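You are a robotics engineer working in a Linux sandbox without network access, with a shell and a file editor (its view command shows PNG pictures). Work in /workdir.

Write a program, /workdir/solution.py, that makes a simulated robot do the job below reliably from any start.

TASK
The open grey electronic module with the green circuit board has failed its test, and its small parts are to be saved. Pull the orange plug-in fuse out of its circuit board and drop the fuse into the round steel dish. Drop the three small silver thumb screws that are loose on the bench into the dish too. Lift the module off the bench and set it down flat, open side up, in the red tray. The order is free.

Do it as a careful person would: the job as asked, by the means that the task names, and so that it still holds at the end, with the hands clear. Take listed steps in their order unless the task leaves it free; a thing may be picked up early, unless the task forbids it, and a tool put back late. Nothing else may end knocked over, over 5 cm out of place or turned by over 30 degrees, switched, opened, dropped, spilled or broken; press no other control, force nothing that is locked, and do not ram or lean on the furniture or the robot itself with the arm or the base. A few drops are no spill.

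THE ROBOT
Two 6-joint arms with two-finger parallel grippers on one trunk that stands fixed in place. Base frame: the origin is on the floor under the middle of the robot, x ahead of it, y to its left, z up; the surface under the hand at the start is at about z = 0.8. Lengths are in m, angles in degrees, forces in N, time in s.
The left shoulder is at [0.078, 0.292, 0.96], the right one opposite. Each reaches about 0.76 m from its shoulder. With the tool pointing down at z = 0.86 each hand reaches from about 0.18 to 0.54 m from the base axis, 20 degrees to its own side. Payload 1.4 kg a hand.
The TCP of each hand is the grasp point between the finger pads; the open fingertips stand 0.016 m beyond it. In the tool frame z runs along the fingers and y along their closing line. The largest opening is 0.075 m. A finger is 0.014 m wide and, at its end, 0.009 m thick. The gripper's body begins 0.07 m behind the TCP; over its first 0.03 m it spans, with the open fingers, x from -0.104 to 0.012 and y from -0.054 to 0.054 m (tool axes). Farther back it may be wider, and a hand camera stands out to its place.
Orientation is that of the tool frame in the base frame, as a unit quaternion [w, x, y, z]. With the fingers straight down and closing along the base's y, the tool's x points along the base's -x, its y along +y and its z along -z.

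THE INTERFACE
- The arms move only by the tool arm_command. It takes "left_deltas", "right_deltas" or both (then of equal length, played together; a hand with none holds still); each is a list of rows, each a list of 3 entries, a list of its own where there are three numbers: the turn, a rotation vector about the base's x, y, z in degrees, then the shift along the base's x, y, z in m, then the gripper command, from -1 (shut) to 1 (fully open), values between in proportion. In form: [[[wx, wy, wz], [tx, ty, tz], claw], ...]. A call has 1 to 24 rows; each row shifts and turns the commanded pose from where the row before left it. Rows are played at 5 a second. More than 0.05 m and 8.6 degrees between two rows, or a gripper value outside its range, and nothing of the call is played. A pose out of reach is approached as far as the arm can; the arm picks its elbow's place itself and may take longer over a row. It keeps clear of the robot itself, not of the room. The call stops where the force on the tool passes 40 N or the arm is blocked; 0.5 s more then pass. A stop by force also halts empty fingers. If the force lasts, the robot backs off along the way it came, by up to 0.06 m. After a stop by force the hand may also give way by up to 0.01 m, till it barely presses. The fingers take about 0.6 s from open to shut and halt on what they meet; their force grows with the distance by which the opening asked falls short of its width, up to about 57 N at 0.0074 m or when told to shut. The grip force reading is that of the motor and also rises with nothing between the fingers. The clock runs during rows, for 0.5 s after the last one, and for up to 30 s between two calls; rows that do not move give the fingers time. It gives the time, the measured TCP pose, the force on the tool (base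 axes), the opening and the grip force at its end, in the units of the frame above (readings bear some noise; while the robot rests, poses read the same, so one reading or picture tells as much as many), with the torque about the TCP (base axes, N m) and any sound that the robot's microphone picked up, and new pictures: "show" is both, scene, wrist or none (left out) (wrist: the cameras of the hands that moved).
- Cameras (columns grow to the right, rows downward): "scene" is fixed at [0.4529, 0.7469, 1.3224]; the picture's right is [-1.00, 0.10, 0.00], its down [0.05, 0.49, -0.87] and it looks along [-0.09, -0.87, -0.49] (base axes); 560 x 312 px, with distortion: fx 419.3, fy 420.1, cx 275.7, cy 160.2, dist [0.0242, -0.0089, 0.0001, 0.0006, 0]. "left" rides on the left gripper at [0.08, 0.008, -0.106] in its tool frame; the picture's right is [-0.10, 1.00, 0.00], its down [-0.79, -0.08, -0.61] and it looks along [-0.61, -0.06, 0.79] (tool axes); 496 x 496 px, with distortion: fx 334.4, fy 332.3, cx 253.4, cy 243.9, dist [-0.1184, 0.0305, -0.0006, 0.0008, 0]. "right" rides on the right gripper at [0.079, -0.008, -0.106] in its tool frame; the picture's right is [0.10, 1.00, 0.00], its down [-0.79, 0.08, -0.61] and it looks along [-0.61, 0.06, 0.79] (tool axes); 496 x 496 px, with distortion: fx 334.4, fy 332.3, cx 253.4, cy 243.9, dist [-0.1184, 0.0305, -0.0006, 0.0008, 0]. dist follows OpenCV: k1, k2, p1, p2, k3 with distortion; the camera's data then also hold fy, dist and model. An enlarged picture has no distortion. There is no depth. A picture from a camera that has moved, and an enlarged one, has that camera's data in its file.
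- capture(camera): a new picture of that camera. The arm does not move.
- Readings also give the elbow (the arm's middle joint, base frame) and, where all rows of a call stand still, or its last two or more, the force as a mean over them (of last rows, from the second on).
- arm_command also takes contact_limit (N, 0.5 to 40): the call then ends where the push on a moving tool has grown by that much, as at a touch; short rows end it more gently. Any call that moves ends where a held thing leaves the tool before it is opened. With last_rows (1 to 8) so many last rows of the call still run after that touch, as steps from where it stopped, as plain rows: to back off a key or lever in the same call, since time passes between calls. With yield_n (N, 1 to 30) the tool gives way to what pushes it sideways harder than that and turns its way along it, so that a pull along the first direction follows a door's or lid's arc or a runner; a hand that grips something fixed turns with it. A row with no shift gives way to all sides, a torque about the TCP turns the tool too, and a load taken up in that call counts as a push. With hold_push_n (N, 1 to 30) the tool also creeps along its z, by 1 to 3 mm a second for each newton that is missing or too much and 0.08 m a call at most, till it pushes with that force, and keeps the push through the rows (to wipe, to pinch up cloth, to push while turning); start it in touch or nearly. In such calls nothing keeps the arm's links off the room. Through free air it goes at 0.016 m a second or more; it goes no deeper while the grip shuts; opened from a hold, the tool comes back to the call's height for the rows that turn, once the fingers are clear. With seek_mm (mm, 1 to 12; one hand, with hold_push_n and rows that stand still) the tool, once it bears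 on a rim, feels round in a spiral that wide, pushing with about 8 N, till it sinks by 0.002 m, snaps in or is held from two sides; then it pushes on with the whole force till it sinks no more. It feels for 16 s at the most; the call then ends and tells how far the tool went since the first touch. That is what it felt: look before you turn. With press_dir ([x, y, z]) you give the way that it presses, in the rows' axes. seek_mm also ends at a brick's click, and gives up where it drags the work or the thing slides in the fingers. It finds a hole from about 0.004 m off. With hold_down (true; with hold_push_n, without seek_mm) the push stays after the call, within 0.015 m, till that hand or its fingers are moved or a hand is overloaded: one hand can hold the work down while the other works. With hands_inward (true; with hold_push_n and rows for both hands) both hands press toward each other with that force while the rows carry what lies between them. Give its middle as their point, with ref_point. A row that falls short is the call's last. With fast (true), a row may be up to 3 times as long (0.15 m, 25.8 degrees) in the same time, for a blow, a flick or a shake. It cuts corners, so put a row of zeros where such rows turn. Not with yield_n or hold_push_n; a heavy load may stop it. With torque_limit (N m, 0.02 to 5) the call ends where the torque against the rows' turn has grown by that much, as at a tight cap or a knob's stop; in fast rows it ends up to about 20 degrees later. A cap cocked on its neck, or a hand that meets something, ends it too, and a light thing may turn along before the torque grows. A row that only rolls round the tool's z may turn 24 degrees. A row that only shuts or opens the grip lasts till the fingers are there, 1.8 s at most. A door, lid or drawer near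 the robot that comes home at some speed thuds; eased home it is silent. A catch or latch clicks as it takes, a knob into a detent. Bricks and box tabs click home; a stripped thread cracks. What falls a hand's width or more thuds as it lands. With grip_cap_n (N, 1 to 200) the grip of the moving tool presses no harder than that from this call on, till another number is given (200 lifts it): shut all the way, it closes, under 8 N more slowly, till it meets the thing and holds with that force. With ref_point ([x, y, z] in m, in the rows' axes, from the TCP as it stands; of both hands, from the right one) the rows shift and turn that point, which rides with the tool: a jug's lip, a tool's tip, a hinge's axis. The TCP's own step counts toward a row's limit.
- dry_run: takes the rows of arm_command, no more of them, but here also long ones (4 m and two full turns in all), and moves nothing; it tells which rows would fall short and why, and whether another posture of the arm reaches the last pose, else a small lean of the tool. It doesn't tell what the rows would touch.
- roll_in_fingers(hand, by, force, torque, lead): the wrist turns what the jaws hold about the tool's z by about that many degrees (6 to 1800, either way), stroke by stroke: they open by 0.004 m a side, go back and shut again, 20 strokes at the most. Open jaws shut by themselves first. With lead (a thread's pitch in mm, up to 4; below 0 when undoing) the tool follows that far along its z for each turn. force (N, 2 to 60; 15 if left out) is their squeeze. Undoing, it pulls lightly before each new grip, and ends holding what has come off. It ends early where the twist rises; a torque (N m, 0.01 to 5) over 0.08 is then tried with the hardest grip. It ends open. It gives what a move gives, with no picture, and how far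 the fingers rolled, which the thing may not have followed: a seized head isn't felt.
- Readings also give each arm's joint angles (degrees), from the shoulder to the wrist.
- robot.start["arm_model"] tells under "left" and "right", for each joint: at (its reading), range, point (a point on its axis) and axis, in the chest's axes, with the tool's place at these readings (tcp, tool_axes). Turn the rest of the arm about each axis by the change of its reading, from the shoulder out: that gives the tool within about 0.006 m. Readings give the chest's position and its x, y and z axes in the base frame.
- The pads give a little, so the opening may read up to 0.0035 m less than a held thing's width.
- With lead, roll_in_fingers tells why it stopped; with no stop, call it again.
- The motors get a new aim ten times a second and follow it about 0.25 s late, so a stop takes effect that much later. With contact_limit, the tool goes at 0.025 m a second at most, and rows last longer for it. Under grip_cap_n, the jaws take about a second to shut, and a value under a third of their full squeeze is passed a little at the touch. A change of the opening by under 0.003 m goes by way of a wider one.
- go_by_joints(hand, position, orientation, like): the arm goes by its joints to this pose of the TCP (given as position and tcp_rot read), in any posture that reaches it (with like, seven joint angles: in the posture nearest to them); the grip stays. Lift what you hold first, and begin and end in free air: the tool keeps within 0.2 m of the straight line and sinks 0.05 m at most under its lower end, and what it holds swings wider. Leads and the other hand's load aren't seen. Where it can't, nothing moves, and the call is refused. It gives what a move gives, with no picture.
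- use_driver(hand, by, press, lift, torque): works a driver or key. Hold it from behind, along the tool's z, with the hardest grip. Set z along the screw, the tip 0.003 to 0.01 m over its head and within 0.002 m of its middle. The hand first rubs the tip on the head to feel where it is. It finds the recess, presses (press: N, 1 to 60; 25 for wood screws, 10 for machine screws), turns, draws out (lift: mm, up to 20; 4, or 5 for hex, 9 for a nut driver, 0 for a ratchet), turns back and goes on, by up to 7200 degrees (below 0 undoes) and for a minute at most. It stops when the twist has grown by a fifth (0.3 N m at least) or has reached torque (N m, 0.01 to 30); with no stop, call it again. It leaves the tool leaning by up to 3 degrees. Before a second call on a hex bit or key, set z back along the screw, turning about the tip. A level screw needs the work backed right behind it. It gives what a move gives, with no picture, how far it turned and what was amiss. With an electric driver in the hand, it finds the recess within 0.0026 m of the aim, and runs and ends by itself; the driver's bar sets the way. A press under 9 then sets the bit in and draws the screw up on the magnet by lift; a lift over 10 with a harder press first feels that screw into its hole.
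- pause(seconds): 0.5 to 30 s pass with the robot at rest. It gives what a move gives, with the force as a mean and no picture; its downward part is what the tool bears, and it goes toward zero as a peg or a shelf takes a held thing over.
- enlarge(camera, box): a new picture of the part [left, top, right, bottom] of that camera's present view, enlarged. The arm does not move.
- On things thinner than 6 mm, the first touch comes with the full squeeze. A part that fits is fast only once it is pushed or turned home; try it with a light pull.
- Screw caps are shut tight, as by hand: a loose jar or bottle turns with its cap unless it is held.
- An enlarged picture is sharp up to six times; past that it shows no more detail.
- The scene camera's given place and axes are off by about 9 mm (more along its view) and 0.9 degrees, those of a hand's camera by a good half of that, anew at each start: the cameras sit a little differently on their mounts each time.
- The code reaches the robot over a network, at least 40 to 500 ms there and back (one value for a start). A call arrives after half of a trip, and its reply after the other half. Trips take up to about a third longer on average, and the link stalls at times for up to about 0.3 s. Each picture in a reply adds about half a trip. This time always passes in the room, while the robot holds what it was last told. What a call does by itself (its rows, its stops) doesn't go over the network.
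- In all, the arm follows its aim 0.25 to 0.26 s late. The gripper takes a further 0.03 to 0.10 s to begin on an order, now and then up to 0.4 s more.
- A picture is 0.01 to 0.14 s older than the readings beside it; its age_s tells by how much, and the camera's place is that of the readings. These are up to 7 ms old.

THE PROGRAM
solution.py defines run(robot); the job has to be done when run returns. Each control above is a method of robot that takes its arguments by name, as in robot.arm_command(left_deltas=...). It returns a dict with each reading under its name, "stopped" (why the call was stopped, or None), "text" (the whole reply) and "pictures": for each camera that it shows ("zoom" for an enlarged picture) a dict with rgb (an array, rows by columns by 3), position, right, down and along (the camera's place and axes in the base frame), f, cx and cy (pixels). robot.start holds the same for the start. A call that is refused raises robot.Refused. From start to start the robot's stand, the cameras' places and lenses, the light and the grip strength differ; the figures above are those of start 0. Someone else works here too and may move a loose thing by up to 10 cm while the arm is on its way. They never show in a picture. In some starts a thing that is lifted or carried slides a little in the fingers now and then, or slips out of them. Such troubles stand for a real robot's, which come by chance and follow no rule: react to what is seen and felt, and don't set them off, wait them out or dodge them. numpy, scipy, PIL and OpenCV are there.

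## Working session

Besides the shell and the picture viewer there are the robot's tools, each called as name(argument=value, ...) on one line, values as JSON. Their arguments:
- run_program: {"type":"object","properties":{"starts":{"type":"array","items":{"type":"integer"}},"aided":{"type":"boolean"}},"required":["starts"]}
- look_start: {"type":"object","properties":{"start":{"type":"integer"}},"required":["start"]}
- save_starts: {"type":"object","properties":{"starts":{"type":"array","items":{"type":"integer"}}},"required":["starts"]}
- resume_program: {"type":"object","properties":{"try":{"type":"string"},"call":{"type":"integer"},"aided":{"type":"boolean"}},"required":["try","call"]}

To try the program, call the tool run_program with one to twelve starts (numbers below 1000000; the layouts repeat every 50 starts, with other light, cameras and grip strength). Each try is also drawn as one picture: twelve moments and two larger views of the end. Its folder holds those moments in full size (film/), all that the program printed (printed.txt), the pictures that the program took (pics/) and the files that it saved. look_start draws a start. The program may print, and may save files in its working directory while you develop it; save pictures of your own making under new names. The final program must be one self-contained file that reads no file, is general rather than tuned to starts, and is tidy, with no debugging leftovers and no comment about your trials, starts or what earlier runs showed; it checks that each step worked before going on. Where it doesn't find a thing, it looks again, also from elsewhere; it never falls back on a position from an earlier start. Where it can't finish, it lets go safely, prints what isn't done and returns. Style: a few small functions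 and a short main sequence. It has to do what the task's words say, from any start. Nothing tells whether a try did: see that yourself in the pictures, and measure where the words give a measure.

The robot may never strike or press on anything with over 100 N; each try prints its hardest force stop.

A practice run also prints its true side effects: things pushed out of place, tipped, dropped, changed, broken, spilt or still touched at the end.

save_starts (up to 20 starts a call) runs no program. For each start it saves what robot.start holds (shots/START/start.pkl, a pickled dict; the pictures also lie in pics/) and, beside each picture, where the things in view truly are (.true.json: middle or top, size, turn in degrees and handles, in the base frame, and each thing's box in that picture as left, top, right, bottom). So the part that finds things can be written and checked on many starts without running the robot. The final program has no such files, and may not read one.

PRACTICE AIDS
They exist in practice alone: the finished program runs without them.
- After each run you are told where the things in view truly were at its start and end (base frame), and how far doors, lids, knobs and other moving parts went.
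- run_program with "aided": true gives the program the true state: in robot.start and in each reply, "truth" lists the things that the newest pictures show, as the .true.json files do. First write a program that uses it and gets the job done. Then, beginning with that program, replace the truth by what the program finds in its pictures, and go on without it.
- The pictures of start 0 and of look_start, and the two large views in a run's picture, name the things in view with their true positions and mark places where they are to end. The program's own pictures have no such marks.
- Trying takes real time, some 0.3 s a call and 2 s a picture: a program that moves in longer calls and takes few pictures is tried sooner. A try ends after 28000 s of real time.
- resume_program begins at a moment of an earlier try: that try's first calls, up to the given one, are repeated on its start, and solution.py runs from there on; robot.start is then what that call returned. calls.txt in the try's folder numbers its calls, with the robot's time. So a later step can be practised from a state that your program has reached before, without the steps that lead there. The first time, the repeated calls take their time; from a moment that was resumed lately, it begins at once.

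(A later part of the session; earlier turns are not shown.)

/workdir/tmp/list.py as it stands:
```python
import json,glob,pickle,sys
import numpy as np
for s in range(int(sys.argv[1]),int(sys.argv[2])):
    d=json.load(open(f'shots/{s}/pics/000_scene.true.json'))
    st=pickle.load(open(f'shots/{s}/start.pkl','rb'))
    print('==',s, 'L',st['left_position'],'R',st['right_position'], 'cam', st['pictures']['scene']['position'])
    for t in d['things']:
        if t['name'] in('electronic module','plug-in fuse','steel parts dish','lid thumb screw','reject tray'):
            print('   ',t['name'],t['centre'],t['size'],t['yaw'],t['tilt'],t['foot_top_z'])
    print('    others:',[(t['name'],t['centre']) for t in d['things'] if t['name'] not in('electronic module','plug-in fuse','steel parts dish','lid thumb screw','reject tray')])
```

```bash
cd /workdir; python3 tmp/list.py 20 40 | grep -E "==|module|tray" | cut -c1-150; cat > tmp/mont.py <<'E'
import pickle,sys,cv2,numpy as np
cam=sys.argv[1]; ss=[int(a) for a in sys.argv[3].split(',')]; cols=int(sys.argv[2])
ims=[]
for s in ss:
    st=pickle.load(open(f'shots/{s}/start.pkl','rb'))
    im=st['pictures'][cam]['rgb'][...,::-1].copy()
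    cv2.putText(im,str(s),(5,20),0,0.7,(0,255,255),2)
    ims.append(im)
while len(ims)%cols: ims.append(ims[0]*0)
cv2.imwrite(sys.argv[4],np.vstack([np.hstack(ims[i:i+cols]) for i in range(0,len(ims),cols)]))
E
python3 tmp/mont.py scene 3 0,1,2,3,4,5,6,7,8,9,10,11 tmp/m1.png; python3 tmp/mont.py left 3 0,1,2,3,4,5 tmp/m2.png; python3 tmp/mont.py right 3 1,5,7,9,13,15 tmp/m3.png
```

```text
== 20 L [0.2456, 0.481, 1.0239] R [0.2525, -0.1053, 1.0316] cam [1.0331 0.7682 1.2562]
    electronic module [0.438, 0.22, 0.83] [0.18, 0.154, 0.06] -90.0 0 [0.8, 0.86]
    reject tray [0.68, 0.12, 0.82] [0.27, 0.235, 0.04] -90.0 0 [0.8, 0.84]
== 21 L [0.308, 0.301, 1.0319] R [0.2438, -0.1185, 1.0327] cam [ 1.1675 -0.3984  1.2182]
    electronic module [0.488, 0.17, 0.83] [0.18, 0.154, 0.06] -90.0 0 [0.8, 0.86]
    reject tray [0.73, 0.07, 0.82] [0.27, 0.235, 0.04] -90.0 0 [0.8, 0.84]
== 22 L [0.263, 0.4617, 1.031] R [0.242, -0.1273, 1.0337] cam [ 1.0231 -0.4251  1.2852]
    electronic module [0.388, 0.17, 0.83] [0.18, 0.154, 0.06] -90.0 0 [0.8, 0.86]
    reject tray [0.63, 0.07, 0.82] [0.27, 0.235, 0.04] -90.0 0 [0.8, 0.84]
== 23 L [0.2591, 0.4593, 1.0322] R [0.2429, -0.1217, 1.0331] cam [1.2563 0.4661 1.2045]
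    electronic module [0.438, 0.17, 0.83] [0.18, 0.154, 0.06] -90.0 0 [0.8, 0.86]
    reject tray [0.68, 0.07, 0.82] [0.27, 0.235, 0.04] -90.0 0 [0.8, 0.84]
== 24 L [0.2866, 0.1733, 1.0326] R [0.398, -0.2995, 0.8845] cam [ 1.1047 -0.3737  1.2622]
    electronic module [0.388, 0.22, 0.83] [0.18, 0.154, 0.06] -90.0 0 [0.8, 0.86]
    reject tray [0.63, 0.12, 0.82] [0.27, 0.235, 0.04] -90.0 0 [0.8, 0.84]
== 25 L [0.3059, 0.3001, 1.0326] R [0.2846, -0.1745, 1.0325] cam [ 1.1976 -0.1918  1.3206]
    electronic module [0.438, 0.12, 0.83] [0.18, 0.154, 0.06] -90.0 0 [0.8, 0.86]
    reject tray [0.68, 0.02, 0.82] [0.27, 0.235, 0.04] -90.0 0 [0.8, 0.84]
== 26 L [0.2387, 0.4769, 1.0321] R [0.3978, -0.303, 0.8845] cam [1.6728 0.2523 1.3825]
    electronic module [0.438, 0.22, 0.83] [0.18, 0.154, 0.06] -90.0 0 [0.8, 0.86]
    reject tray [0.68, 0.12, 0.82] [0.27, 0.235, 0.04] -90.0 0 [0.8, 0.84]
== 27 L [0.3976, 0.2996, 0.8851] R [0.2464, -0.1237, 1.0356] cam [1.307  0.1433 1.2275]
    electronic module [0.488, 0.17, 0.83] [0.18, 0.154, 0.06] -90.0 0 [0.8, 0.86]
    reject tray [0.73, 0.07, 0.82] [0.27, 0.235, 0.04] -90.0 0 [0.8, 0.84]
== 28 L [0.2645, 0.4624, 1.0278] R [0.2441, -0.1269, 1.0357] cam [1.1975 0.445  1.2474]
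    electronic module [0.388, 0.17, 0.83] [0.18, 0.154, 0.06] -90.0 0 [0.8, 0.86]
    reject tray [0.63, 0.07, 0.82] [0.27, 0.235, 0.04] -90.0 0 [0.8, 0.84]
== 29 L [0.2594, 0.4595, 1.0312] R [0.2492, -0.1168, 1.0326] cam [ 0.8527 -0.5722  1.3222]
    electronic module [0.438, 0.17, 0.83] [0.18, 0.154, 0.06] -90.0 0 [0.8, 0.86]
    reject tray [0.68, 0.07, 0.82] [0.27, 0.235, 0.04] -90.0 0 [0.8, 0.84]
== 30 L [0.306, 0.2998, 1.0333] R [0.2428, -0.1299, 1.0357] cam [1.2555 0.1588 1.2281]
    electronic module [0.438, 0.12, 0.83] [0.18, 0.154, 0.06] -90.0 0 [0.8, 0.86]
    reject tray [0.68, 0.02, 0.82] [0.27, 0.235, 0.04] -90.0 0 [0.8, 0.84]
== 31 L [0.2445, 0.4793, 1.0312] R [0.3984, -0.3007, 0.8847] cam [1.3506 0.1024 1.2491]
    electronic module [0.438, 0.22, 0.83] [0.18, 0.154, 0.06] -90.0 0 [0.8, 0.86]
    reject tray [0.68, 0.12, 0.82] [0.27, 0.235, 0.04] -90.0 0 [0.8, 0.84]
== 32 L [0.3083, 0.2999, 1.0317] R [0.251, -0.1101, 1.0321] cam [ 1.1528 -0.4493  1.1344]
    electronic module [0.488, 0.17, 0.83] [0.18, 0.154, 0.06] -90.0 0 [0.8, 0.86]
    reject tray [0.73, 0.07, 0.82] [0.27, 0.235, 0.04] -90.0 0 [0.8, 0.84]
== 33 L [0.2597, 0.4598, 1.0311] R [0.3969, -0.3027, 0.8845] cam [1.2298 0.3782 1.1518]
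    electronic module [0.388, 0.17, 0.83] [0.18, 0.154, 0.06] -90.0 0 [0.8, 0.86]
    reject tray [0.63, 0.07, 0.82] [0.27, 0.235, 0.04] -90.0 0 [0.8, 0.84]
== 34 L [0.2625, 0.4614, 1.0291] R [0.3972, -0.3026, 0.8845] cam [ 1.3095 -0.0683  1.2843]
    electronic module [0.438, 0.17, 0.83] [0.18, 0.154, 0.06] -90.0 0 [0.8, 0.86]
    reject tray [0.68, 0.07, 0.82] [0.27, 0.235, 0.04] -90.0 0 [0.8, 0.84]
== 35 L [0.2433, 0.4799, 1.0306] R [0.3985, -0.2994, 0.8846] cam [ 1.1563 -0.4486  1.2716]
    electronic module [0.438, 0.22, 0.83] [0.18, 0.154, 0.06] -90.0 0 [0.8, 0.86]
    reject tray [0.68, 0.12, 0.82] [0.27, 0.235, 0.04] -90.0 0 [0.8, 0.84]
== 36 L [0.2621, 0.4609, 1.0298] R [0.2477, -0.1166, 1.0329] cam [1.31   0.4836 1.1817]
    electronic module [0.488, 0.17, 0.83] [0.18, 0.154, 0.06] -90.0 0 [0.8, 0.86]
    reject tray [0.73, 0.07, 0.82] [0.27, 0.235, 0.04] -90.0 0 [0.8, 0.84]
== 37 L [0.2584, 0.4584, 1.0335] R [0.3975, -0.3029, 0.8839] cam [1.2632 0.139  1.2203]
    electronic module [0.388, 0.17, 0.83] [0.18, 0.154, 0.06] -90.0 0 [0.8, 0.86]
    reject tray [0.63, 0.07, 0.82] [0.27, 0.235, 0.04] -90.0 0 [0.8, 0.84]
== 38 L [0.3058, 0.3003, 1.0306] R [0.251, -0.1086, 1.0321] cam [ 1.2198 -0.1663  1.2558]
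    electronic module [0.438, 0.17, 0.83] [0.18, 0.154, 0.06] -90.0 0 [0.8, 0.86]
    reject tray [0.68, 0.07, 0.82] [0.27, 0.235, 0.04] -90.0 0 [0.8, 0.84]
== 39 L [0.2439, 0.4792, 1.0311] R [0.3978, -0.3029, 0.8848] cam [1.3681 0.1663 1.2033]
    electronic module [0.438, 0.22, 0.83] [0.18, 0.154, 0.06] -90.0 0 [0.8, 0.86]
    reject tray [0.68, 0.12, 0.82] [0.27, 0.235, 0.04] -90.0 0 [0.8, 0.84]
```

View /workdir/tmp/m1.png

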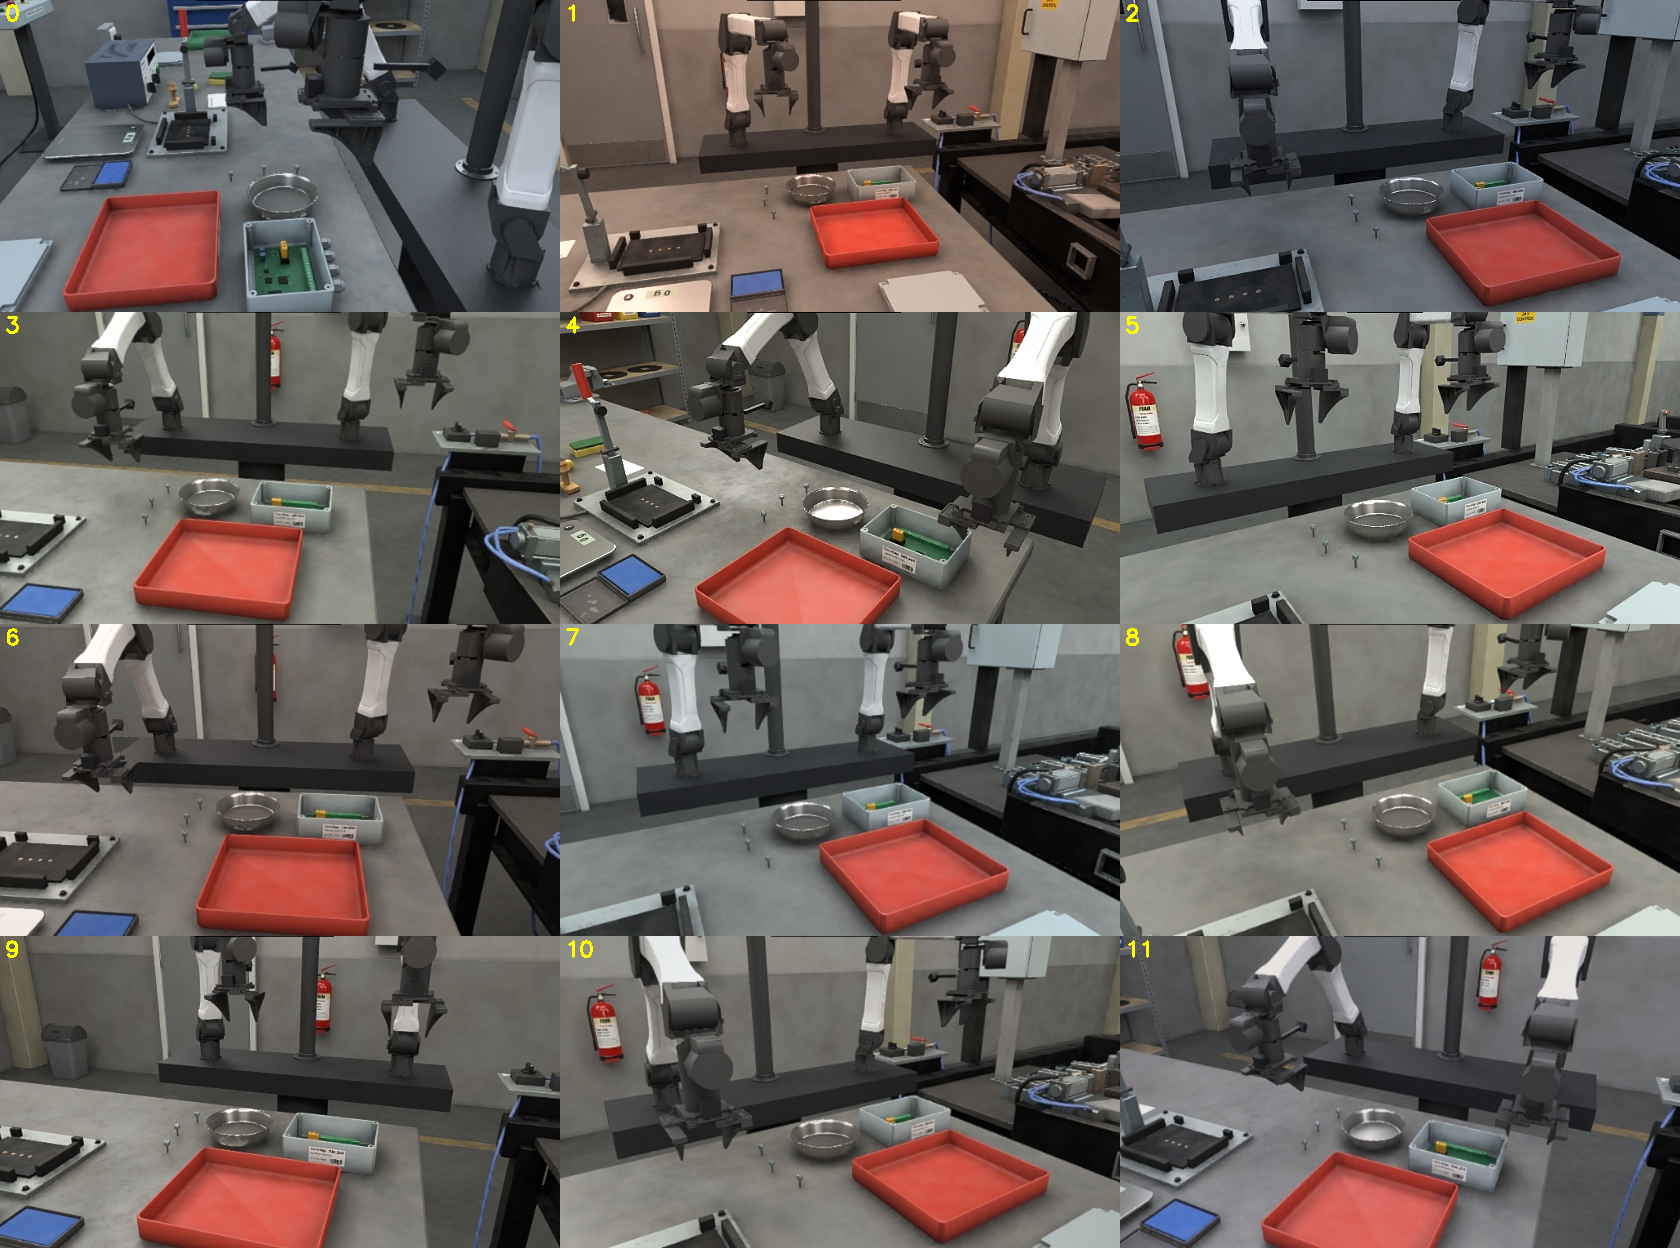

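View /workdir/tmp/m2.png

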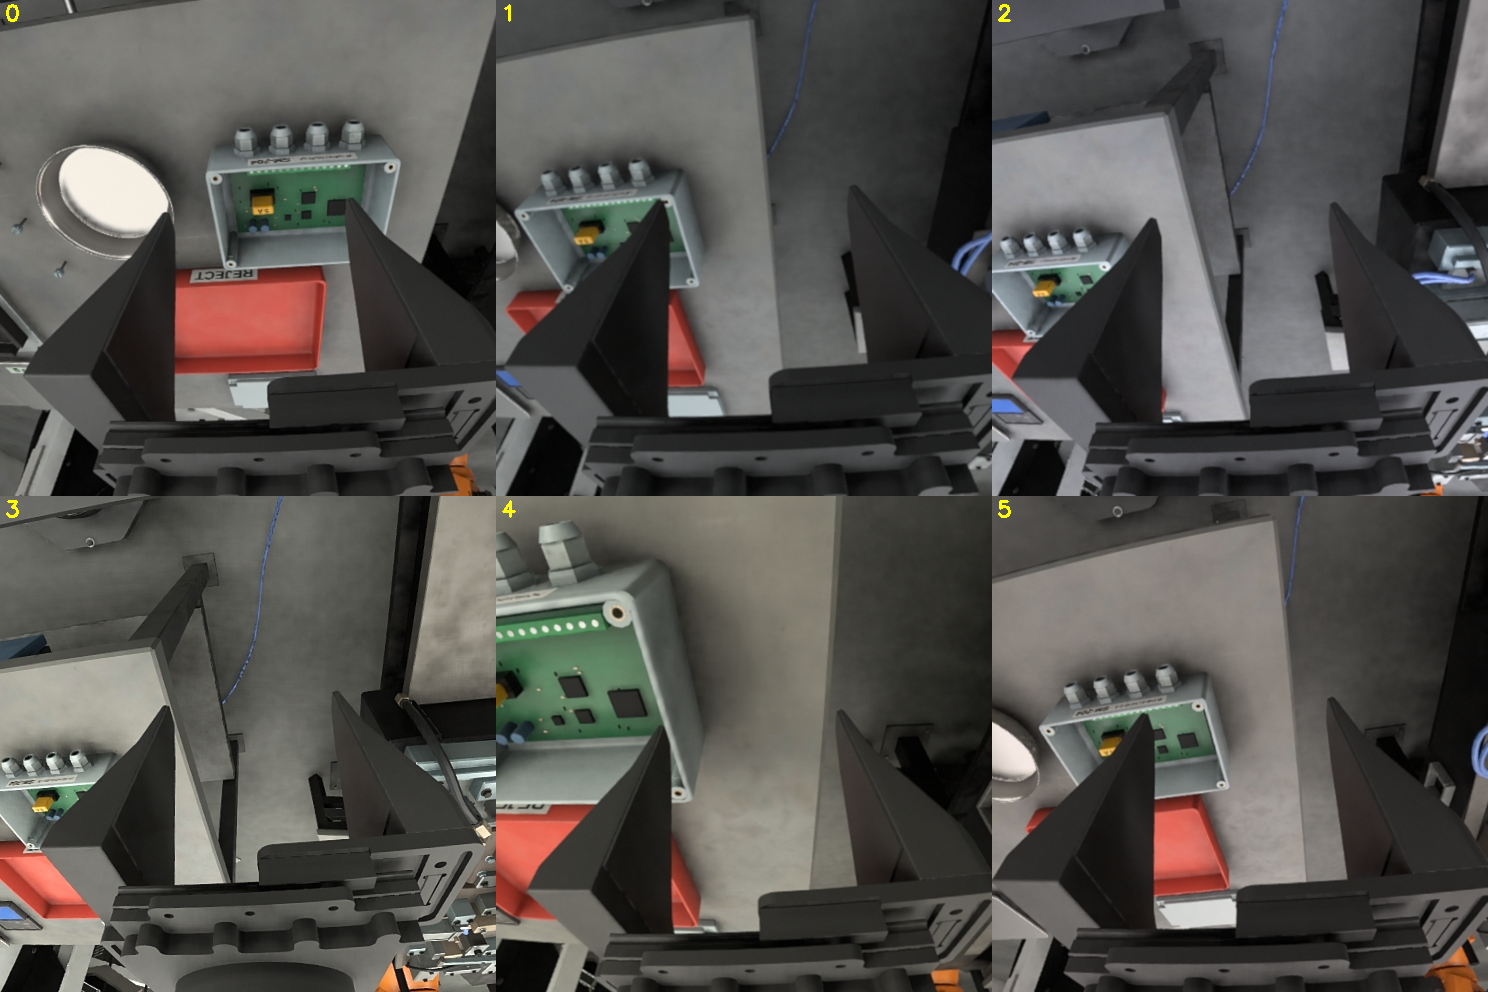

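View /workdir/tmp/m3.png

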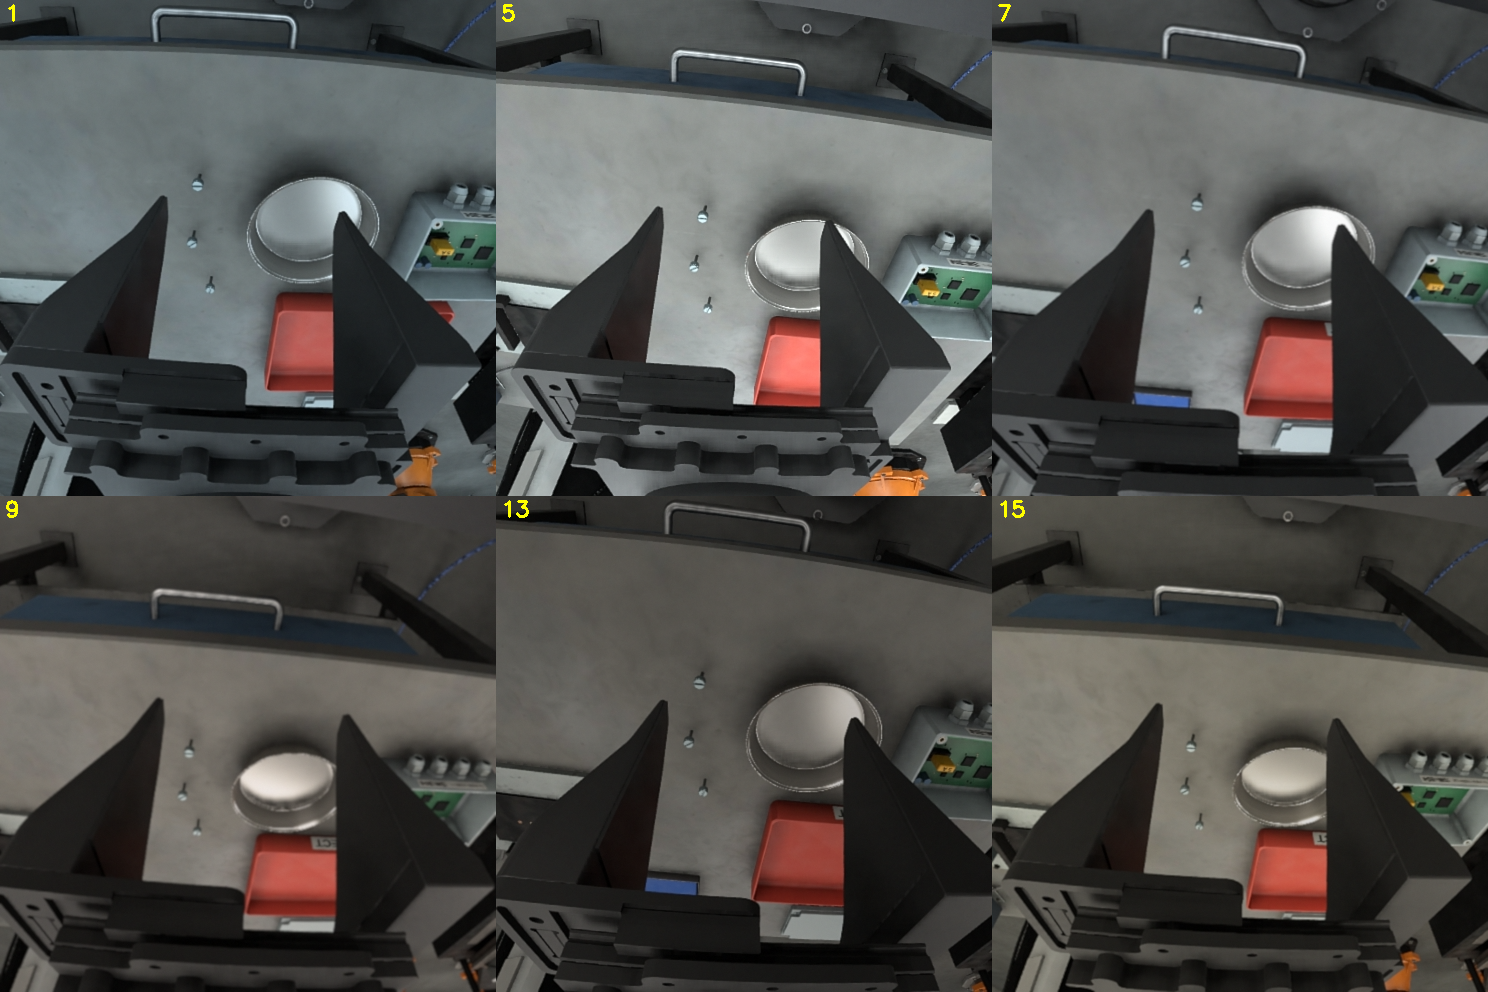

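```bash
cd /workdir; mkdir -p dev; cat > dev/lib0.py <<'E'
import numpy as np, pickle, cv2, time
from scipy.spatial.transform import Rotation as Rot
np.set_printoptions(precision=4, suppress=True, linewidth=200)
DOWN = np.diag([-1.0, 1.0, -1.0])
LOG = []
def rot(q): return Rot.from_quat([q[1], q[2], q[3], q[0]]).as_matrix()
def tool(yaw=0, lean=0, roll=0):
    return Rot.from_euler('z', yaw, degrees=True).as_matrix() @ Rot.from_euler('y', -lean, degrees=True).as_matrix() @ DOWN @ Rot.from_euler('z', roll, degrees=True).as_matrix()
class Bot:
    def __init__(s, robot):
        s.r = robot; s.st = robot.start; s.grip = {'left': 1.0, 'right': 1.0}; LOG.append(('start', robot.start))
    def pos(s, h): return np.array(s.st[h + '_position'])
    def R(s, h): return rot(s.st[h + '_tcp_rot'])
    def show(s, h, tag=''):
        st = s.st
        print(f"{tag:10s} t={st['t']:.1f} {h} p={s.pos(h)} rv={Rot.from_matrix(s.R(h) @ DOWN.T).as_rotvec(degrees=True).round(1)} F={st[h+'_wrist_force']} M={st[h+'_moment']} op={st[h+'_opening']} gf={st[h+'_gripper_force']} q={st[h+'_joint angles']} stop={st['stopped']}")
    def rows(s, h, rows, tag='', **kw):
        s.st = s.r.arm_command(**{h + '_deltas': rows}, **kw); LOG.append((tag, s.st)); s.show(h, tag); return s.st
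    def step(s, h, d, w=(0, 0, 0), grip=None, speed=0.03, turn=7, still=0, tag='', **kw):
        if grip is not None: s.grip[h] = grip
        d = np.array(d, float); w = np.array(w, float)
        n = max(1, int(np.ceil(max(np.linalg.norm(d) / speed, np.linalg.norm(w) / turn))))
        rows = [[(w / n).tolist(), (d / n).tolist(), s.grip[h]]] * n + [[[0, 0, 0], [0, 0, 0], s.grip[h]]] * still
        while len(rows) > 24:
            s.rows(h, rows[:24], tag, **{k: v for k, v in kw.items() if k != 'show'}); rows = rows[24:]
        return s.rows(h, rows, tag, **kw)
    def go(s, h, p, R=None, **kw):
        w = (0, 0, 0) if R is None else Rot.from_matrix(R @ s.R(h).T).as_rotvec(degrees=True)
        return s.step(h, np.array(p) - s.pos(h), w, **kw)
    def cap(s, c, tag=''):
        r = s.r.capture(camera=c); LOG.append((tag or 'cap', r)); return r
    def zoom(s, c, box, tag=''):
        r = s.r.enlarge(camera=c, box=[int(b) for b in box]); LOG.append((tag or 'zoom', r)); return r
    def thing(s, name, st=None):
        return [t for t in (st or s.r.start)['truth'] if t['name'] == name]
def dump():
    pickle.dump(LOG, open('log.pkl', 'wb'))
E
cat > dev/e1.py <<'E'
def run(robot):
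    b = Bot(robot)
    print(type(robot.start['truth']), str(robot.start['truth'])[:1500])
    try:
        h='left'
        b.step(h,(0,0,0),tag='zero')
        b.step(h,(0,0,0),tag='zero')
        b.step(h,(0.1,0,0),tag='+x')
        print(b.st['text']); print(b.st.keys())
        b.step(h,(0,0,0),tag='zero')
        b.step(h,(0,0,-0.1),tag='-z',show='wrist')
        print(b.st['text']); print(b.st.keys()); print(str(b.st['truth'])[:1500])
        z=b.zoom(h,[100,60,400,360]); print(z['text']); print({k:(v if k!='rgb' else v.shape) for k,v in z['pictures']['zoom'].items()})
        for i in range(6): b.step(h,(0.002,0,0),tag='+2mm x')
        for i in range(6): b.step(h,(-0.002,0,0),tag='-2mm x')
        for i in range(6): b.step(h,(0,0.002,0),tag='+2mm y')
        for i in range(6): b.step(h,(0,-0.002,0),tag='-2mm y')
        for i in range(6): b.step(h,(0,0,0.002),tag='+2mm z')
        for i in range(6): b.step(h,(0,0,-0.002),tag='-2mm z')
        b.step(h,(0,0,0),grip=-1,tag='shut',show='wrist')
        b.step(h,(0,0,0),grip=-0.3,tag='part',show='wrist')
        h='right'
        b.go(h,(0.40,-0.30,0.92),tag='up')
        b.go(h,(0.41,-0.13,0.88),tag='screw',show='wrist')
        z=b.zoom(h,[180,100,330,250])
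        r=robot.dry_run(left_deltas=[[[0,0,0],[0.3,0,0],1]]); print(r)
        z=b.zoom('scene',[200,150,360,312])
    finally:
        dump()
E
cat dev/lib0.py dev/e1.py > solution.py
```

```text
(no output)
```

run_program(starts=[0], aided=true)

```text
start 0: the program ran to its end; ended at 39 s after 49 calls; force stops 0; side effects: none; picture: runs/003_start0/film.png
truly, at the start (base frame, m): electronic module middle [0.388, 0.22, 0.83], turned -90.0 degrees; plug-in fuse middle [0.396, 0.18, 0.828], turned -90.0 degrees; steel parts dish middle [0.38, 0.01, 0.821], turned -90.0 degrees; lid thumb screw middle [0.33, -0.12, 0.813], turned -90.0 degrees; lid thumb screw middle [0.41, -0.13, 0.813], turned -90.0 degrees; lid thumb screw middle [0.49, -0.11, 0.813], turned -90.0 degrees; reject tray middle [0.63, 0.12, 0.82], turned -90.0 degrees; left bench drawer middle [0.37, -0.1, 0.675], slid to 0.0 (shut 0.0, open 0.36); red nest clamp middle [0.61, -0.529, 1.022], turned to 95.0 degrees (shut -2.0, open 95.0); record card middle [0.53, -0.66, 0.8], turned -87.0 degrees; bench scale tare button middle [0.772, -0.411, 0.819], slid to -0.0 (shut 0.0, open 0.002); ink pad middle [0.81, -0.165, 0.808], turned -90.0 degrees; rubber stamp middle [0.68, -0.63, 0.839], turned -90.0 degrees
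truly, at the end (base frame, m): electronic module middle [0.388, 0.22, 0.83], turned -90.0 degrees; plug-in fuse middle [0.396, 0.18, 0.828], turned -90.0 degrees; steel parts dish middle [0.38, 0.01, 0.821], turned -90.0 degrees; lid thumb screw middle [0.33, -0.12, 0.813], turned -90.0 degrees; lid thumb screw middle [0.41, -0.13, 0.813], turned -90.0 degrees; lid thumb screw middle [0.49, -0.11, 0.813], turned -90.0 degrees; reject tray middle [0.63, 0.12, 0.82], turned -90.0 degrees; ink pad middle [0.81, -0.165, 0.808], turned -90.0 degrees
truly, parts that move: left bench drawer slides from 0 (shut) to 360 (open) mm: 0 at the start, 0 to 0 on the way, 0 at the end; red nest clamp turns from -2 (shut) to 95 (open) degrees: 95 at the start, 95 to 95 on the way, 95 at the end; bench scale tare button slides from 0 (shut) to 2 (open) mm: -0 at the start, -0 to -0 on the way, -0 at the end
3] op=0.0749 gf=0.1 q=[20.5, 10.6, 0.0, 103.4, 65.3, 89.8, 20.5] stop=None
shut       t=34.9 left p=[0.3151 0.1878 0.9339] rv=[-0.3 -0.5  0. ] F=[-0.5, 0.2, 0.3] M=[0.01, 0.01, -0.05] op=0.0001 gf=38.5 q=[20.5, 10.6, 0.0, 103.4, 65.3, 89.8, 20.5] stop=None
part       t=36.0 left p=[0.315  0.1877 0.9338] rv=[-0.3 -0.5  0. ] F=[-0.7, 0.2, 1.1] M=[0.01, 0.04, -0.04] op=0.026 gf=0.1 q=[20.5, 10.6, 0.0, 103.4, 65.3, 89.8, 20.5] stop=None
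up         t=37.0 right p=[ 0.3976 -0.3011  0.9124] rv=[0.5 0.8 0. ] F=[-0.1, 0.3, -2.5] M=[-0.03, -0.06, -0.05] op=0.0752 gf=0.1 q=[-0.3, 26.3, 0.0, 87.7, 66.9, 89.6, -0.3] stop=None
screw      t=38.8 right p=[ 0.4118 -0.1315  0.8892] rv=[ 0.9 -0.5  0.2] F=[-8.4, -3.4, -1.0] M=[0.05, 0.0, 0.01] op=0.0752 gf=0.1 q=[22.9, 36.9, 0.0, 76.3, 66.1, 89.4, 22.6] stop=None
{'stopped': None, 'text': 'left hand would fall short: row 1 (row 1: joint 4 at its end (1 is at the shoulder); short by 0.131 m and 0.0 degrees; no clear posture reaches the last pose from here; it does with the tool turned by [0.0, -30.0, 0.0] degrees about the base axes)', 'left hand would fall short': 'row 1 (row 1: joint 4 at its end (1 is at the shoulder); short by 0.131 m and 0.0 degrees; no clear posture reaches the last pose from here; it does with the tool turned by [0.0, -30.0, 0.0] degrees about the base axes)', 'truth': [{'name': 'electronic module', 'centre': [0.388, 0.22, 0.83], 'size': [0.18, 0.154, 0.06], 'yaw': -90.0, 'tilt': 0, 'foot_top_z': [0.8, 0.86]}, {'name': 'plug-in fuse', 'centre': [0.396, 0.18, 0.828], 'size': [0.022, 0.01, 0.029], 'yaw': -90.0, 'tilt': 0, 'foot_top_z': [0.813, 0.842]}, {'name': 'steel parts dish', 'centre': [0.38, 0.01, 0.821], 'size': [0.15, 0.146, 0.042], 'yaw': -90.0, 'tilt': 0, 'foot_top_z': [0.8, 0.842]}, {'name': 'lid thumb screw', 'centre': [0.33, -0.12, 0.813], 'size': [0.012, 0.012, 0.027], 'yaw': -90.0, 'tilt': 0, 'foot_top_z': [0.8, 0.827]}, {'name': 'lid thumb screw', 'centre': [0.41, -0.13, 0.813], 'size': [0.012, 0.012, 0.027], 'yaw': -90.0, 'tilt': 0, 'foot_top_z': [0.8, 0.827]}, {'name': 'lid thumb screw', 'centre': [0.49, -0.11, 0.813], 'size': [0.012, 0.012, 0.027], 'yaw': -90.0, 'tilt': 0, 'foot_top_z': [0.8, 0.827]}, {'name': 'reject tray', 'centre':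 [0.63, 0.12, 0.82], 'size': [0.27, 0.235, 0.04], 'yaw': -90.0, 'tilt': 0, 'foot_top_z': [0.8, 0.84]}, {'name': 'ink pad', 'centre': [0.81, -0.165, 0.808], 'size': [0.11, 0.144, 0.016], 'yaw': -90.0, 'tilt': 0, 'foot_top_z': [0.8, 0.816]}], 'pictures': {}}
```

```bash
cd /workdir; ls -R runs/003_start0 | head -60; cut -c1-420 runs/003_start0/printed.txt | head -120
```

```text
runs/003_start0:
calls.txt
film
film.png
log.pkl
pics
printed.txt
solution.py

runs/003_start0/film:
00_0s.png
01_6s.png
02_6s.png
03_11s.png
04_17s.png
05_23s.png
06_23s.png
07_28s.png
08_34s.png
09_39s.png
10_39s.png
11_39s.png

runs/003_start0/pics:
000_left.json
000_left.png
000_right.json
000_right.png
000_scene.json
000_scene.png
005_left.json
005_left.png
006_zoom.json
006_zoom.png
049_left.json
049_left.png
050_left.json
050_left.png
052_right.json
052_right.png
054_zoom.json
054_zoom.png
056_zoom.json
056_zoom.png
<class 'list'> [{'name': 'electronic module', 'centre': [0.388, 0.22, 0.83], 'size': [0.18, 0.154, 0.06], 'yaw': -90.0, 'tilt': 0, 'foot_top_z': [0.8, 0.86]}, {'name': 'plug-in fuse', 'centre': [0.396, 0.18, 0.828], 'size': [0.022, 0.01, 0.029], 'yaw': -90.0, 'tilt': 0, 'foot_top_z': [0.813, 0.842]}, {'name': 'steel parts dish', 'centre': [0.38, 0.01, 0.821], 'size': [0.15, 0.146, 0.042], 'yaw': -90.0, 'tilt': 0, 'fo
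zero       t=0.8 left p=[0.2765 0.187  1.0329] rv=[-0.2  0.2  0. ] F=[-0.4, -0.5, -0.8] M=[-0.02, 0.0, -0.01] op=0.0749 gf=0.1 q=[23.3, 3.7, 0.0, 88.7, 87.6, 89.7, 23.3] stop=None
zero       t=1.6 left p=[0.2765 0.187  1.0329] rv=[-0.2  0.2  0. ] F=[0.4, -0.2, -0.1] M=[-0.04, -0.01, 0.02] op=0.0749 gf=0.1 q=[23.3, 3.7, 0.0, 88.7, 87.6, 89.7, 23.3] stop=None
+x         t=2.6 left p=[0.3106 0.1871 1.0305] rv=[-0.2  0.1  0.1] F=[-6.8, 1.3, -4.2] M=[0.02, -0.01, 0.08] op=0.0749 gf=0.0 q=[20.8, 10.7, 0.0, 81.4, 88.0, 89.8, 20.9] stop=None
t: 2.6
left_position: [0.3106, 0.1871, 1.0305]
left_tcp_rot: [-0.001, -0.001, 1.0, -0.002]
left_wrist_force: [-6.8, 1.3, -4.2]
left_moment: [0.02, -0.01, 0.08]
left_opening: 0.0749
left_gripper_force: 0.0
left_joint angles: [20.8, 10.7, 0.0, 81.4, 88.0, 89.8, 20.9]
left_elbow: [0.1253, 0.2752, 1.2184]
left hand out of reach, approached as far as the arm can: row 2 (row 2: joint 4 at its end (1 is at the shoulder); short by 0.013 m and 0.0 degrees)
right_position: [0.3978, -0.3003, 0.8852]
right_tcp_rot: [0.003, -0.001, 1.0, 0.004]
right_wrist_force: [-0.5, -0.4, 0.3]
right_moment: [0.01, -0.03, -0.02]
right_opening: 0.0752
right_gripper_force: 0.0
right_joint angles: [-0.2, 26.7, 0.0, 93.3, 59.7, 89.6, -0.3]
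right_elbow: [0.1992, -0.3013, 1.1953]
left joints allow a turn about the tool's z of: [150.0, -100.0]
chest position: [0.0001, -0.0001, 0.9601]
chest axes: [[1.0, 0.0, 0.0], [0.0, 1.0, 0.0], [0.0, 0.0, 1.0]]
dict_keys(['stopped', 'text', 't', 'left_position', 'left_tcp_rot', 'left_wrist_force', 'left_moment', 'left_opening', 'left_gripper_force', 'left_joint angles', 'left_elbow', 'left hand out of reach, approached as far as the arm can', 'right_position', 'right_tcp_rot', 'right_wrist_force', 'right_moment', 'right_opening', 'right_gripper_force', 'right_joint angles', 'right_elbow', "left joints allow a turn about the
zero       t=3.4 left p=[0.3108 0.1871 1.0306] rv=[-0.2  0.1  0.1] F=[-3.5, 1.2, -2.9] M=[0.02, 0.0, 0.03] op=0.0749 gf=0.1 q=[20.8, 10.7, 0.0, 81.4, 88.0, 89.8, 20.9] stop=None
-z         t=4.8 left p=[0.315  0.1852 0.9339] rv=[-0.5 -0.6  0.1] F=[1.4, -0.3, 1.9] M=[0.01, 0.05, -0.01] op=0.0749 gf=0.0 q=[20.9, 10.7, 0.0, 103.3, 65.2, 89.8, 21.0] stop=None
t: 4.8
left_position: [0.315, 0.1852, 0.9339]
left_tcp_rot: [0.005, -0.001, 1.0, -0.004]
left_wrist_force: [1.4, -0.3, 1.9]
left_moment: [0.01, 0.05, -0.01]
left_opening: 0.0749
left_gripper_force: 0.0
left_joint angles: [20.9, 10.7, 0.0, 103.3, 65.2, 89.8, 21.0]
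left_elbow: [0.1253, 0.2752, 1.2184]
right_position: [0.3978, -0.3002, 0.8852]
right_tcp_rot: [0.003, -0.001, 1.0, 0.004]
right_wrist_force: [0.1, -0.2, -0.2]
right_moment: [0.02, 0.01, -0.02]
right_opening: 0.0752
right_gripper_force: 0.1
right_joint angles: [-0.2, 26.7, 0.0, 93.3, 59.7, 89.6, -0.3]
right_elbow: [0.1985, -0.3009, 1.1982]
left joints allow a turn about the tool's z of: [150.0, -100.0]
chest position: [0.0001, -0.0001, 0.9601]
chest axes: [[1.0, 0.0, 0.0], [0.0, 1.0, 0.0], [0.0, 0.0, 1.0]]
dict_keys(['stopped', 'text', 't', 'left_position', 'left_tcp_rot', 'left_wrist_force', 'left_moment', 'left_opening', 'left_gripper_force', 'left_joint angles', 'left_elbow', 'right_position', 'right_tcp_rot', 'right_wrist_force', 'right_moment', 'right_opening', 'right_gripper_force', 'right_joint angles', 'right_elbow', "left joints allow a turn about the tool's z of", 'chest position', 'chest axes', 'truth', 'pic
[{'name': 'electronic module', 'centre': [0.388, 0.22, 0.83], 'size': [0.18, 0.154, 0.06], 'yaw': -90.0, 'tilt': 0, 'foot_top_z': [0.8, 0.86]}, {'name': 'plug-in fuse', 'centre': [0.396, 0.18, 0.828], 'size': [0.022, 0.01, 0.029], 'yaw': -90.0, 'tilt': 0, 'foot_top_z': [0.813, 0.842]}, {'name': 'steel parts dish', 'centre': [0.38, 0.01, 0.821], 'size': [0.15, 0.146, 0.042], 'yaw': -90.0, 'tilt': 0, 'foot_top_z': [0.8
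1.56 times; it has an f, cx and cy of its own
{'position': array([0.2341, 0.1946, 1.0393]), 'right': array([ 0.0933,  0.9956, -0.0072]), 'down': array([ 0.7805, -0.0687,  0.6213]), 'along': array([ 0.6181, -0.0636, -0.7836]), 'f': 521.0, 'cx': 254.3, 'cy': 306.1, 'age_s': 0.075, 'rgb': (496, 496, 3)}
+2mm x     t=5.8 left p=[0.3152 0.1861 0.9329] rv=[-0.3 -0.5  0.2] F=[-2.3, -0.4, -0.2] M=[0.0, 0.01, 0.05] op=0.0749 gf=0.1 q=[20.7, 10.9, 0.0, 103.3, 65.3, 89.8, 20.9] stop=None
+2mm x     t=6.6 left p=[0.3154 0.1863 0.9309] rv=[-0.2  0.   0.2] F=[-3.2, 0.2, -0.8] M=[0.03, 0.06, 0.05] op=0.0749 gf=0.1 q=[20.7, 11.4, 0.0, 103.2, 65.3, 89.8, 20.9] stop=None
+2mm x     t=7.4 left p=[0.3171 0.1864 0.9311] rv=[-0.2 -0.1  0.2] F=[-5.3, 0.2, -1.8] M=[0.01, -0.02, 0.05] op=0.0749 gf=0.0 q=[20.6, 11.7, 0.0, 102.8, 65.3, 89.8, 20.7] stop=None
+2mm x     t=8.2 left p=[0.3198 0.1859 0.9313] rv=[-0.3 -0.2  0.2] F=[-5.0, 0.1, -1.4] M=[0.01, -0.03, 0.05] op=0.0749 gf=0.1 q=[20.4, 12.1, 0.0, 102.3, 65.4, 89.8, 20.6] stop=None
+2mm x     t=9.0 left p=[0.3216 0.1871 0.9308] rv=[-0.3 -0.2  0.3] F=[-3.3, 1.4, -1.2] M=[0.0, 0.01, 0.03] op=0.0749 gf=0.0 q=[20.1, 12.5, 0.0, 101.9, 65.4, 89.8, 20.4] stop=None
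+2mm x     t=9.8 left p=[0.3237 0.1862 0.9312] rv=[-0.3 -0.3  0.3] F=[-4.1, -0.5, -1.1] M=[-0.02, -0.02, 0.05] op=0.0749 gf=0.1 q=[20.1, 12.8, 0.0, 101.4, 65.4, 89.8, 20.4] stop=None
-2mm x     t=10.6 left p=[0.3237 0.1862 0.9312] rv=[-0.3 -0.3  0.3] F=[2.3, -1.0, 0.0] M=[0.04, 0.0, 0.04] op=0.0749 gf=0.1 q=[20.2, 12.8, 0.0, 101.4, 65.4, 89.8, 20.4] stop=None
-2mm x     t=11.4 left p=[0.3235 0.1862 0.9312] rv=[-0.3 -0.3  0.2] F=[0.8, -0.6, -0.7] M=[-0.01, 0.04, 0.04] op=0.0749 gf=0.0 q=[20.2, 12.8, 0.0, 101.5, 65.4, 89.8, 20.4] stop=None
-2mm x     t=12.2 left p=[0.3223 0.1867 0.93  ] rv=[-0.2  0.   0.2] F=[3.4, -1.9, 0.4] M=[0.0, 0.01, 0.04] op=0.0749 gf=0.1 q=[20.2, 12.7, 0.0, 101.8, 65.4, 89.8, 20.4] stop=None
-2mm x     t=13.0 left p=[0.3202 0.1869 0.9296] rv=[-0.1  0.2  0.1] F=[4.2, -1.6, 1.0] M=[0.04, 0.01, 0.0] op=0.0749 gf=0.0 q=[20.3, 12.5, 0.0, 102.2, 65.4, 89.8, 20.4] stop=None
-2mm x     t=13.8 left p=[0.3177 0.1873 0.9304] rv=[-0.2  0.1  0. ] F=[3.1, -1.2, 0.7] M=[-0.01, 0.0, -0.05] op=0.0749 gf=0.1 q=[20.4, 11.9, 0.0, 102.7, 65.3, 89.8, 20.4] stop=None
-2mm x     t=14.6 left p=[0.316  0.1874 0.9298] rv=[-0.1  0.2  0. ] F=[3.3, -0.1, 0.3] M=[-0.01, 0.01, -0.05] op=0.0749 gf=0.1 q=[20.4, 11.7, 0.0, 103.2, 65.3, 89.8, 20.5] stop=None
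+2mm y     t=15.4 left p=[0.3153 0.1886 0.9304] rv=[-0.2  0.2  0.1] F=[4.1, -0.9, 0.6] M=[-0.01, 0.03, 0.01] op=0.0749 gf=0.0 q=[20.3, 11.3, 0.0, 103.5, 65.3, 89.8, 20.4] stop=None
+2mm y     t=16.2 left p=[0.3147 0.1895 0.9305] rv=[-0.1  0.2  0.2] F=[4.0, -2.5, 0.1] M=[0.0, -0.03, 0.04] op=0.0749 gf=0.1 q=[20.2, 11.2, 0.0, 103.6, 65.3, 89.8, 20.4] stop=None
+2mm y     t=17.0 left p=[0.3152 0.1911 0.9311] rv=[-0.2  0.   0.2] F=[1.4, -2.1, 1.0] M=[0.01, 0.04, 0.06] op=0.0749 gf=0.0 q=[19.9, 11.1, 0.0, 103.6, 65.3, 89.8, 20.1] stop=None
+2mm y     t=17.8 left p=[0.3143 0.1929 0.9309] rv=[-0.1  0.1  0.2] F=[3.0, -2.1, 0.6] M=[-0.02, 0.03, 0.06] op=0.0749 gf=0.0 q=[19.6, 10.8, 0.0, 104.0, 65.3, 89.8, 19.8] stop=None
+2mm y     t=18.6 left p=[0.3137 0.1945 0.9305] rv=[-0.1  0.2  0.2] F=[3.3, -2.9, 1.0] M=[-0.02, 0.05, 0.05] op=0.0749 gf=0.1 q=[19.4, 10.7, 0.0, 104.2, 65.3, 89.8, 19.5] stop=None
+2mm y     t=19.4 left p=[0.3143 0.1964 0.9305] rv=[-0.1  0.2  0.2] F=[6.0, -4.3, 1.7] M=[0.01, 0.01, 0.06] op=0.0749 gf=0.1 q=[19.0, 10.7, 0.0, 104.2, 65.3, 89.8, 19.2] stop=None
-2mm y     t=20.2 left p=[0.3141 0.1965 0.9299] rv=[-0.1  0.2  0.1] F=[1.2, -1.2, -1.2] M=[0.0, 0.0, 0.02] op=0.0749 gf=0.0 q=[19.1, 10.6, 0.0, 104.4, 65.1, 89.8, 19.2] stop=None
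-2mm y     t=21.0 left p=[0.3139 0.196  0.9299] rv=[-0.1  0.2  0. ] F=[-0.5, -0.7, -1.5] M=[0.02, 0.03, 0.0] op=0.0749 gf=0.1 q=[19.2, 10.6, 0.0, 104.4, 65.1, 89.8, 19.2] stop=None
-2mm y     t=21.8 left p=[0.3132 0.1948 0.9301] rv=[-0.1  0.2  0. ] F=[-0.5, 1.5, -1.4] M=[-0.01, 0.03, -0.03] op=0.0749 gf=0.1 q=[19.4, 10.6, 0.0, 104.4, 65.1, 89.8, 19.4] stop=None
-2mm y     t=22.6 left p=[0.3129 0.1933 0.9303] rv=[-0.1  0.2 -0.1] F=[-0.5, 1.6, -0.7] M=[-0.01, 0.01, -0.06] op=0.0749 gf=0.1 q=[19.7, 10.6, 0.0, 104.4, 65.1, 89.8, 19.6] stop=None
-2mm y     t=23.4 left p=[0.3125 0.1913 0.9304] rv=[-0.2  0.1 -0.1] F=[-3.7, 1.1, -1.7] M=[-0.04, -0.02, -0.02] op=0.0749 gf=0.0 q=[20.0, 10.6, 0.0, 104.3, 65.1, 89.8, 20.0] stop=None
-2mm y     t=24.2 left p=[0.3119 0.1895 0.9305] rv=[-0.2  0.1  0. ] F=[-2.5, 1.4, -1.1] M=[0.02, 0.03, -0.08] op=0.0749 gf=0.2 q=[20.4, 10.6, 0.0, 104.3, 65.1, 89.8, 20.3] stop=None
+2mm z     t=25.0 left p=[0.3123 0.1893 0.931 ] rv=[-0.2  0.  -0.1] F=[-2.1, 1.7, -2.3] M=[-0.01, -0.04, -0.05] op=0.0749 gf=0.0 q=[20.4, 10.6, 0.0, 104.1, 65.2, 89.8, 20.3] stop=None
+2mm z     t=25.8 left p=[0.3128 0.1889 0.9328] rv=[-0.2  0.   0. ] F=[-3.1, 1.9, -1.2] M=[-0.03, 0.0, -0.06] op=0.0749 gf=0.1 q=[20.4, 10.6, 0.0, 103.7, 65.6, 89.8, 20.4] stop=None
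+2mm z     t=26.6 left p=[0.3124 0.189  0.9348] rv=[-0.2  0.1  0. ] F=[-2.4, 1.7, -1.1] M=[-0.04, -0.05, -0.05] op=0.0749 gf=0.1 q=[20.4, 10.6, 0.0, 103.3, 66.1, 89.8, 20.4] stop=None
+2mm z     t=27.4 left p=[0.3121 0.1893 0.9366] rv=[-0.1  0.3  0. ] F=[-0.7, 2.3, -2.0] M=[-0.01, 0.0, -0.07] op=0.0749 gf=0.1 q=[20.4, 10.6, 0.0, 102.9, 66.7, 89.8, 20.4] stop=None
+2mm z     t=28.1 left p=[0.313  0.189  0.9389] rv=[-0.1  0.2  0. ] F=[-1.7, 0.6, -1.7] M=[-0.02, -0.05, -0.01] op=0.0749 gf=0.0 q=[20.4, 10.6, 0.0, 102.4, 67.2, 89.8, 20.4] stop=None
+2mm z     t=28.9 left p=[0.3126 0.1894 0.941 ] rv=[-0.1  0.3  0. ] F=[-0.7, 0.1, -2.1] M=[0.01, -0.01, -0.05] op=0.0749 gf=0.1 q=[20.4, 10.6, 0.0, 102.0, 67.7, 89.8, 20.3] stop=None
-2mm z     t=29.7 left p=[0.3133 0.1891 0.9407] rv=[-0.1  0.2  0. ] F=[1.1, 0.1, -0.6] M=[0.03, 0.04, -0.04] op=0.0749 gf=0.1 q=[20.4, 10.6, 0.0, 102.0, 67.6, 89.8, 20.3] stop=None
-2mm z     t=30.5 left p=[0.3142 0.1886 0.9404] rv=[-0.3 -0.1  0. ] F=[1.6, -0.2, -0.1] M=[0.01, 0.03, -0.02] op=0.0749 gf=0.1 q=[20.4, 10.6, 0.0, 102.0, 67.2, 89.8, 20.4] stop=None
-2mm z     t=31.3 left p=[0.3158 0.1877 0.9399] rv=[-0.5 -0.3  0. ] F=[1.7, -0.7, 1.3] M=[0.0, 0.03, -0.01] op=0.0749 gf=0.0 q=[20.5, 10.6, 0.0, 102.1, 66.8, 89.8, 20.5] stop=None
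-2mm z     t=32.1 left p=[0.3147 0.1879 0.9366] rv=[-0.3 -0.3  0. ] F=[2.0, 1.1, 0.4] M=[-0.01, 0.04, -0.04] op=0.0749 gf=0.1 q=[20.5, 10.6, 0.0, 102.8, 66.1, 89.8, 20.5] stop=None
-2mm z     t=32.9 left p=[0.3156 0.1876 0.936 ] rv=[-0.3 -0.5  0. ] F=[1.4, 1.6, 1.9] M=[0.01, 0.03, -0.03] op=0.0749 gf=0.1 q=[20.5, 10.6, 0.0, 103.0, 65.8, 89.8, 20.5] stop=None
-2mm z     t=33.7 left p=[0.315  0.1877 0.9339] rv=[-0.3 -0.5  0. ] F=[1.8, 0.1, 3.2] M=[0.0, 0.06, -0.03] op=0.0749 gf=0.1 q=[20.5, 10.6, 0.0, 103.4, 65.3, 89.8, 20.5] stop=None
shut       t=34.9 left p=[0.3151 0.1878 0.9339] rv=[-0.3 -0.5  0. ] F=[-0.5, 0.2, 0.3] M=[0.01, 0.01, -0.05] op=0.0001 gf=38.5 q=[20.5, 10.6, 0.0, 103.4, 65.3, 89.8, 20.5] stop=None
part       t=36.0 left p=[0.315  0.1877 0.9338] rv=[-0.3 -0.5  0. ] F=[-0.7, 0.2, 1.1] M=[0.01, 0.04, -0.04] op=0.026 gf=0.1 q=[20.5, 10.6, 0.0, 103.4, 65.3, 89.8, 20.5] stop=None
up         t=37.0 right p=[ 0.3976 -0.3011  0.9124] rv=[0.5 0.8 0. ] F=[-0.1, 0.3, -2.5] M=[-0.03, -0.06, -0.05] op=0.0752 gf=0.1 q=[-0.3, 26.3, 0.0, 87.7, 66.9, 89.6, -0.3] stop=None
screw      t=38.8 right p=[ 0.4118 -0.1315  0.8892] rv=[ 0.9 -0.5  0.2] F=[-8.4, -3.4, -1.0] M=[0.05, 0.0, 0.01] op=0.0752 gf=0.1 q=[22.9, 36.9, 0.0, 76.3, 66.1, 89.4, 22.6] stop=None
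{'stopped': None, 'text': 'left hand would fall short: row 1 (row 1: joint 4 at its end (1 is at the shoulder); short by 0.131 m and 0.0 degrees; no clear posture reaches the last pose from here; it does with the tool turned by [0.0, -30.0, 0.0] degrees about the base axes)', 'left hand would fall short': 'row 1 (row 1: joint 4 at its end (1 is at the shoulder); short by 0.131 m and 0.0 degrees; no clear posture reac
```

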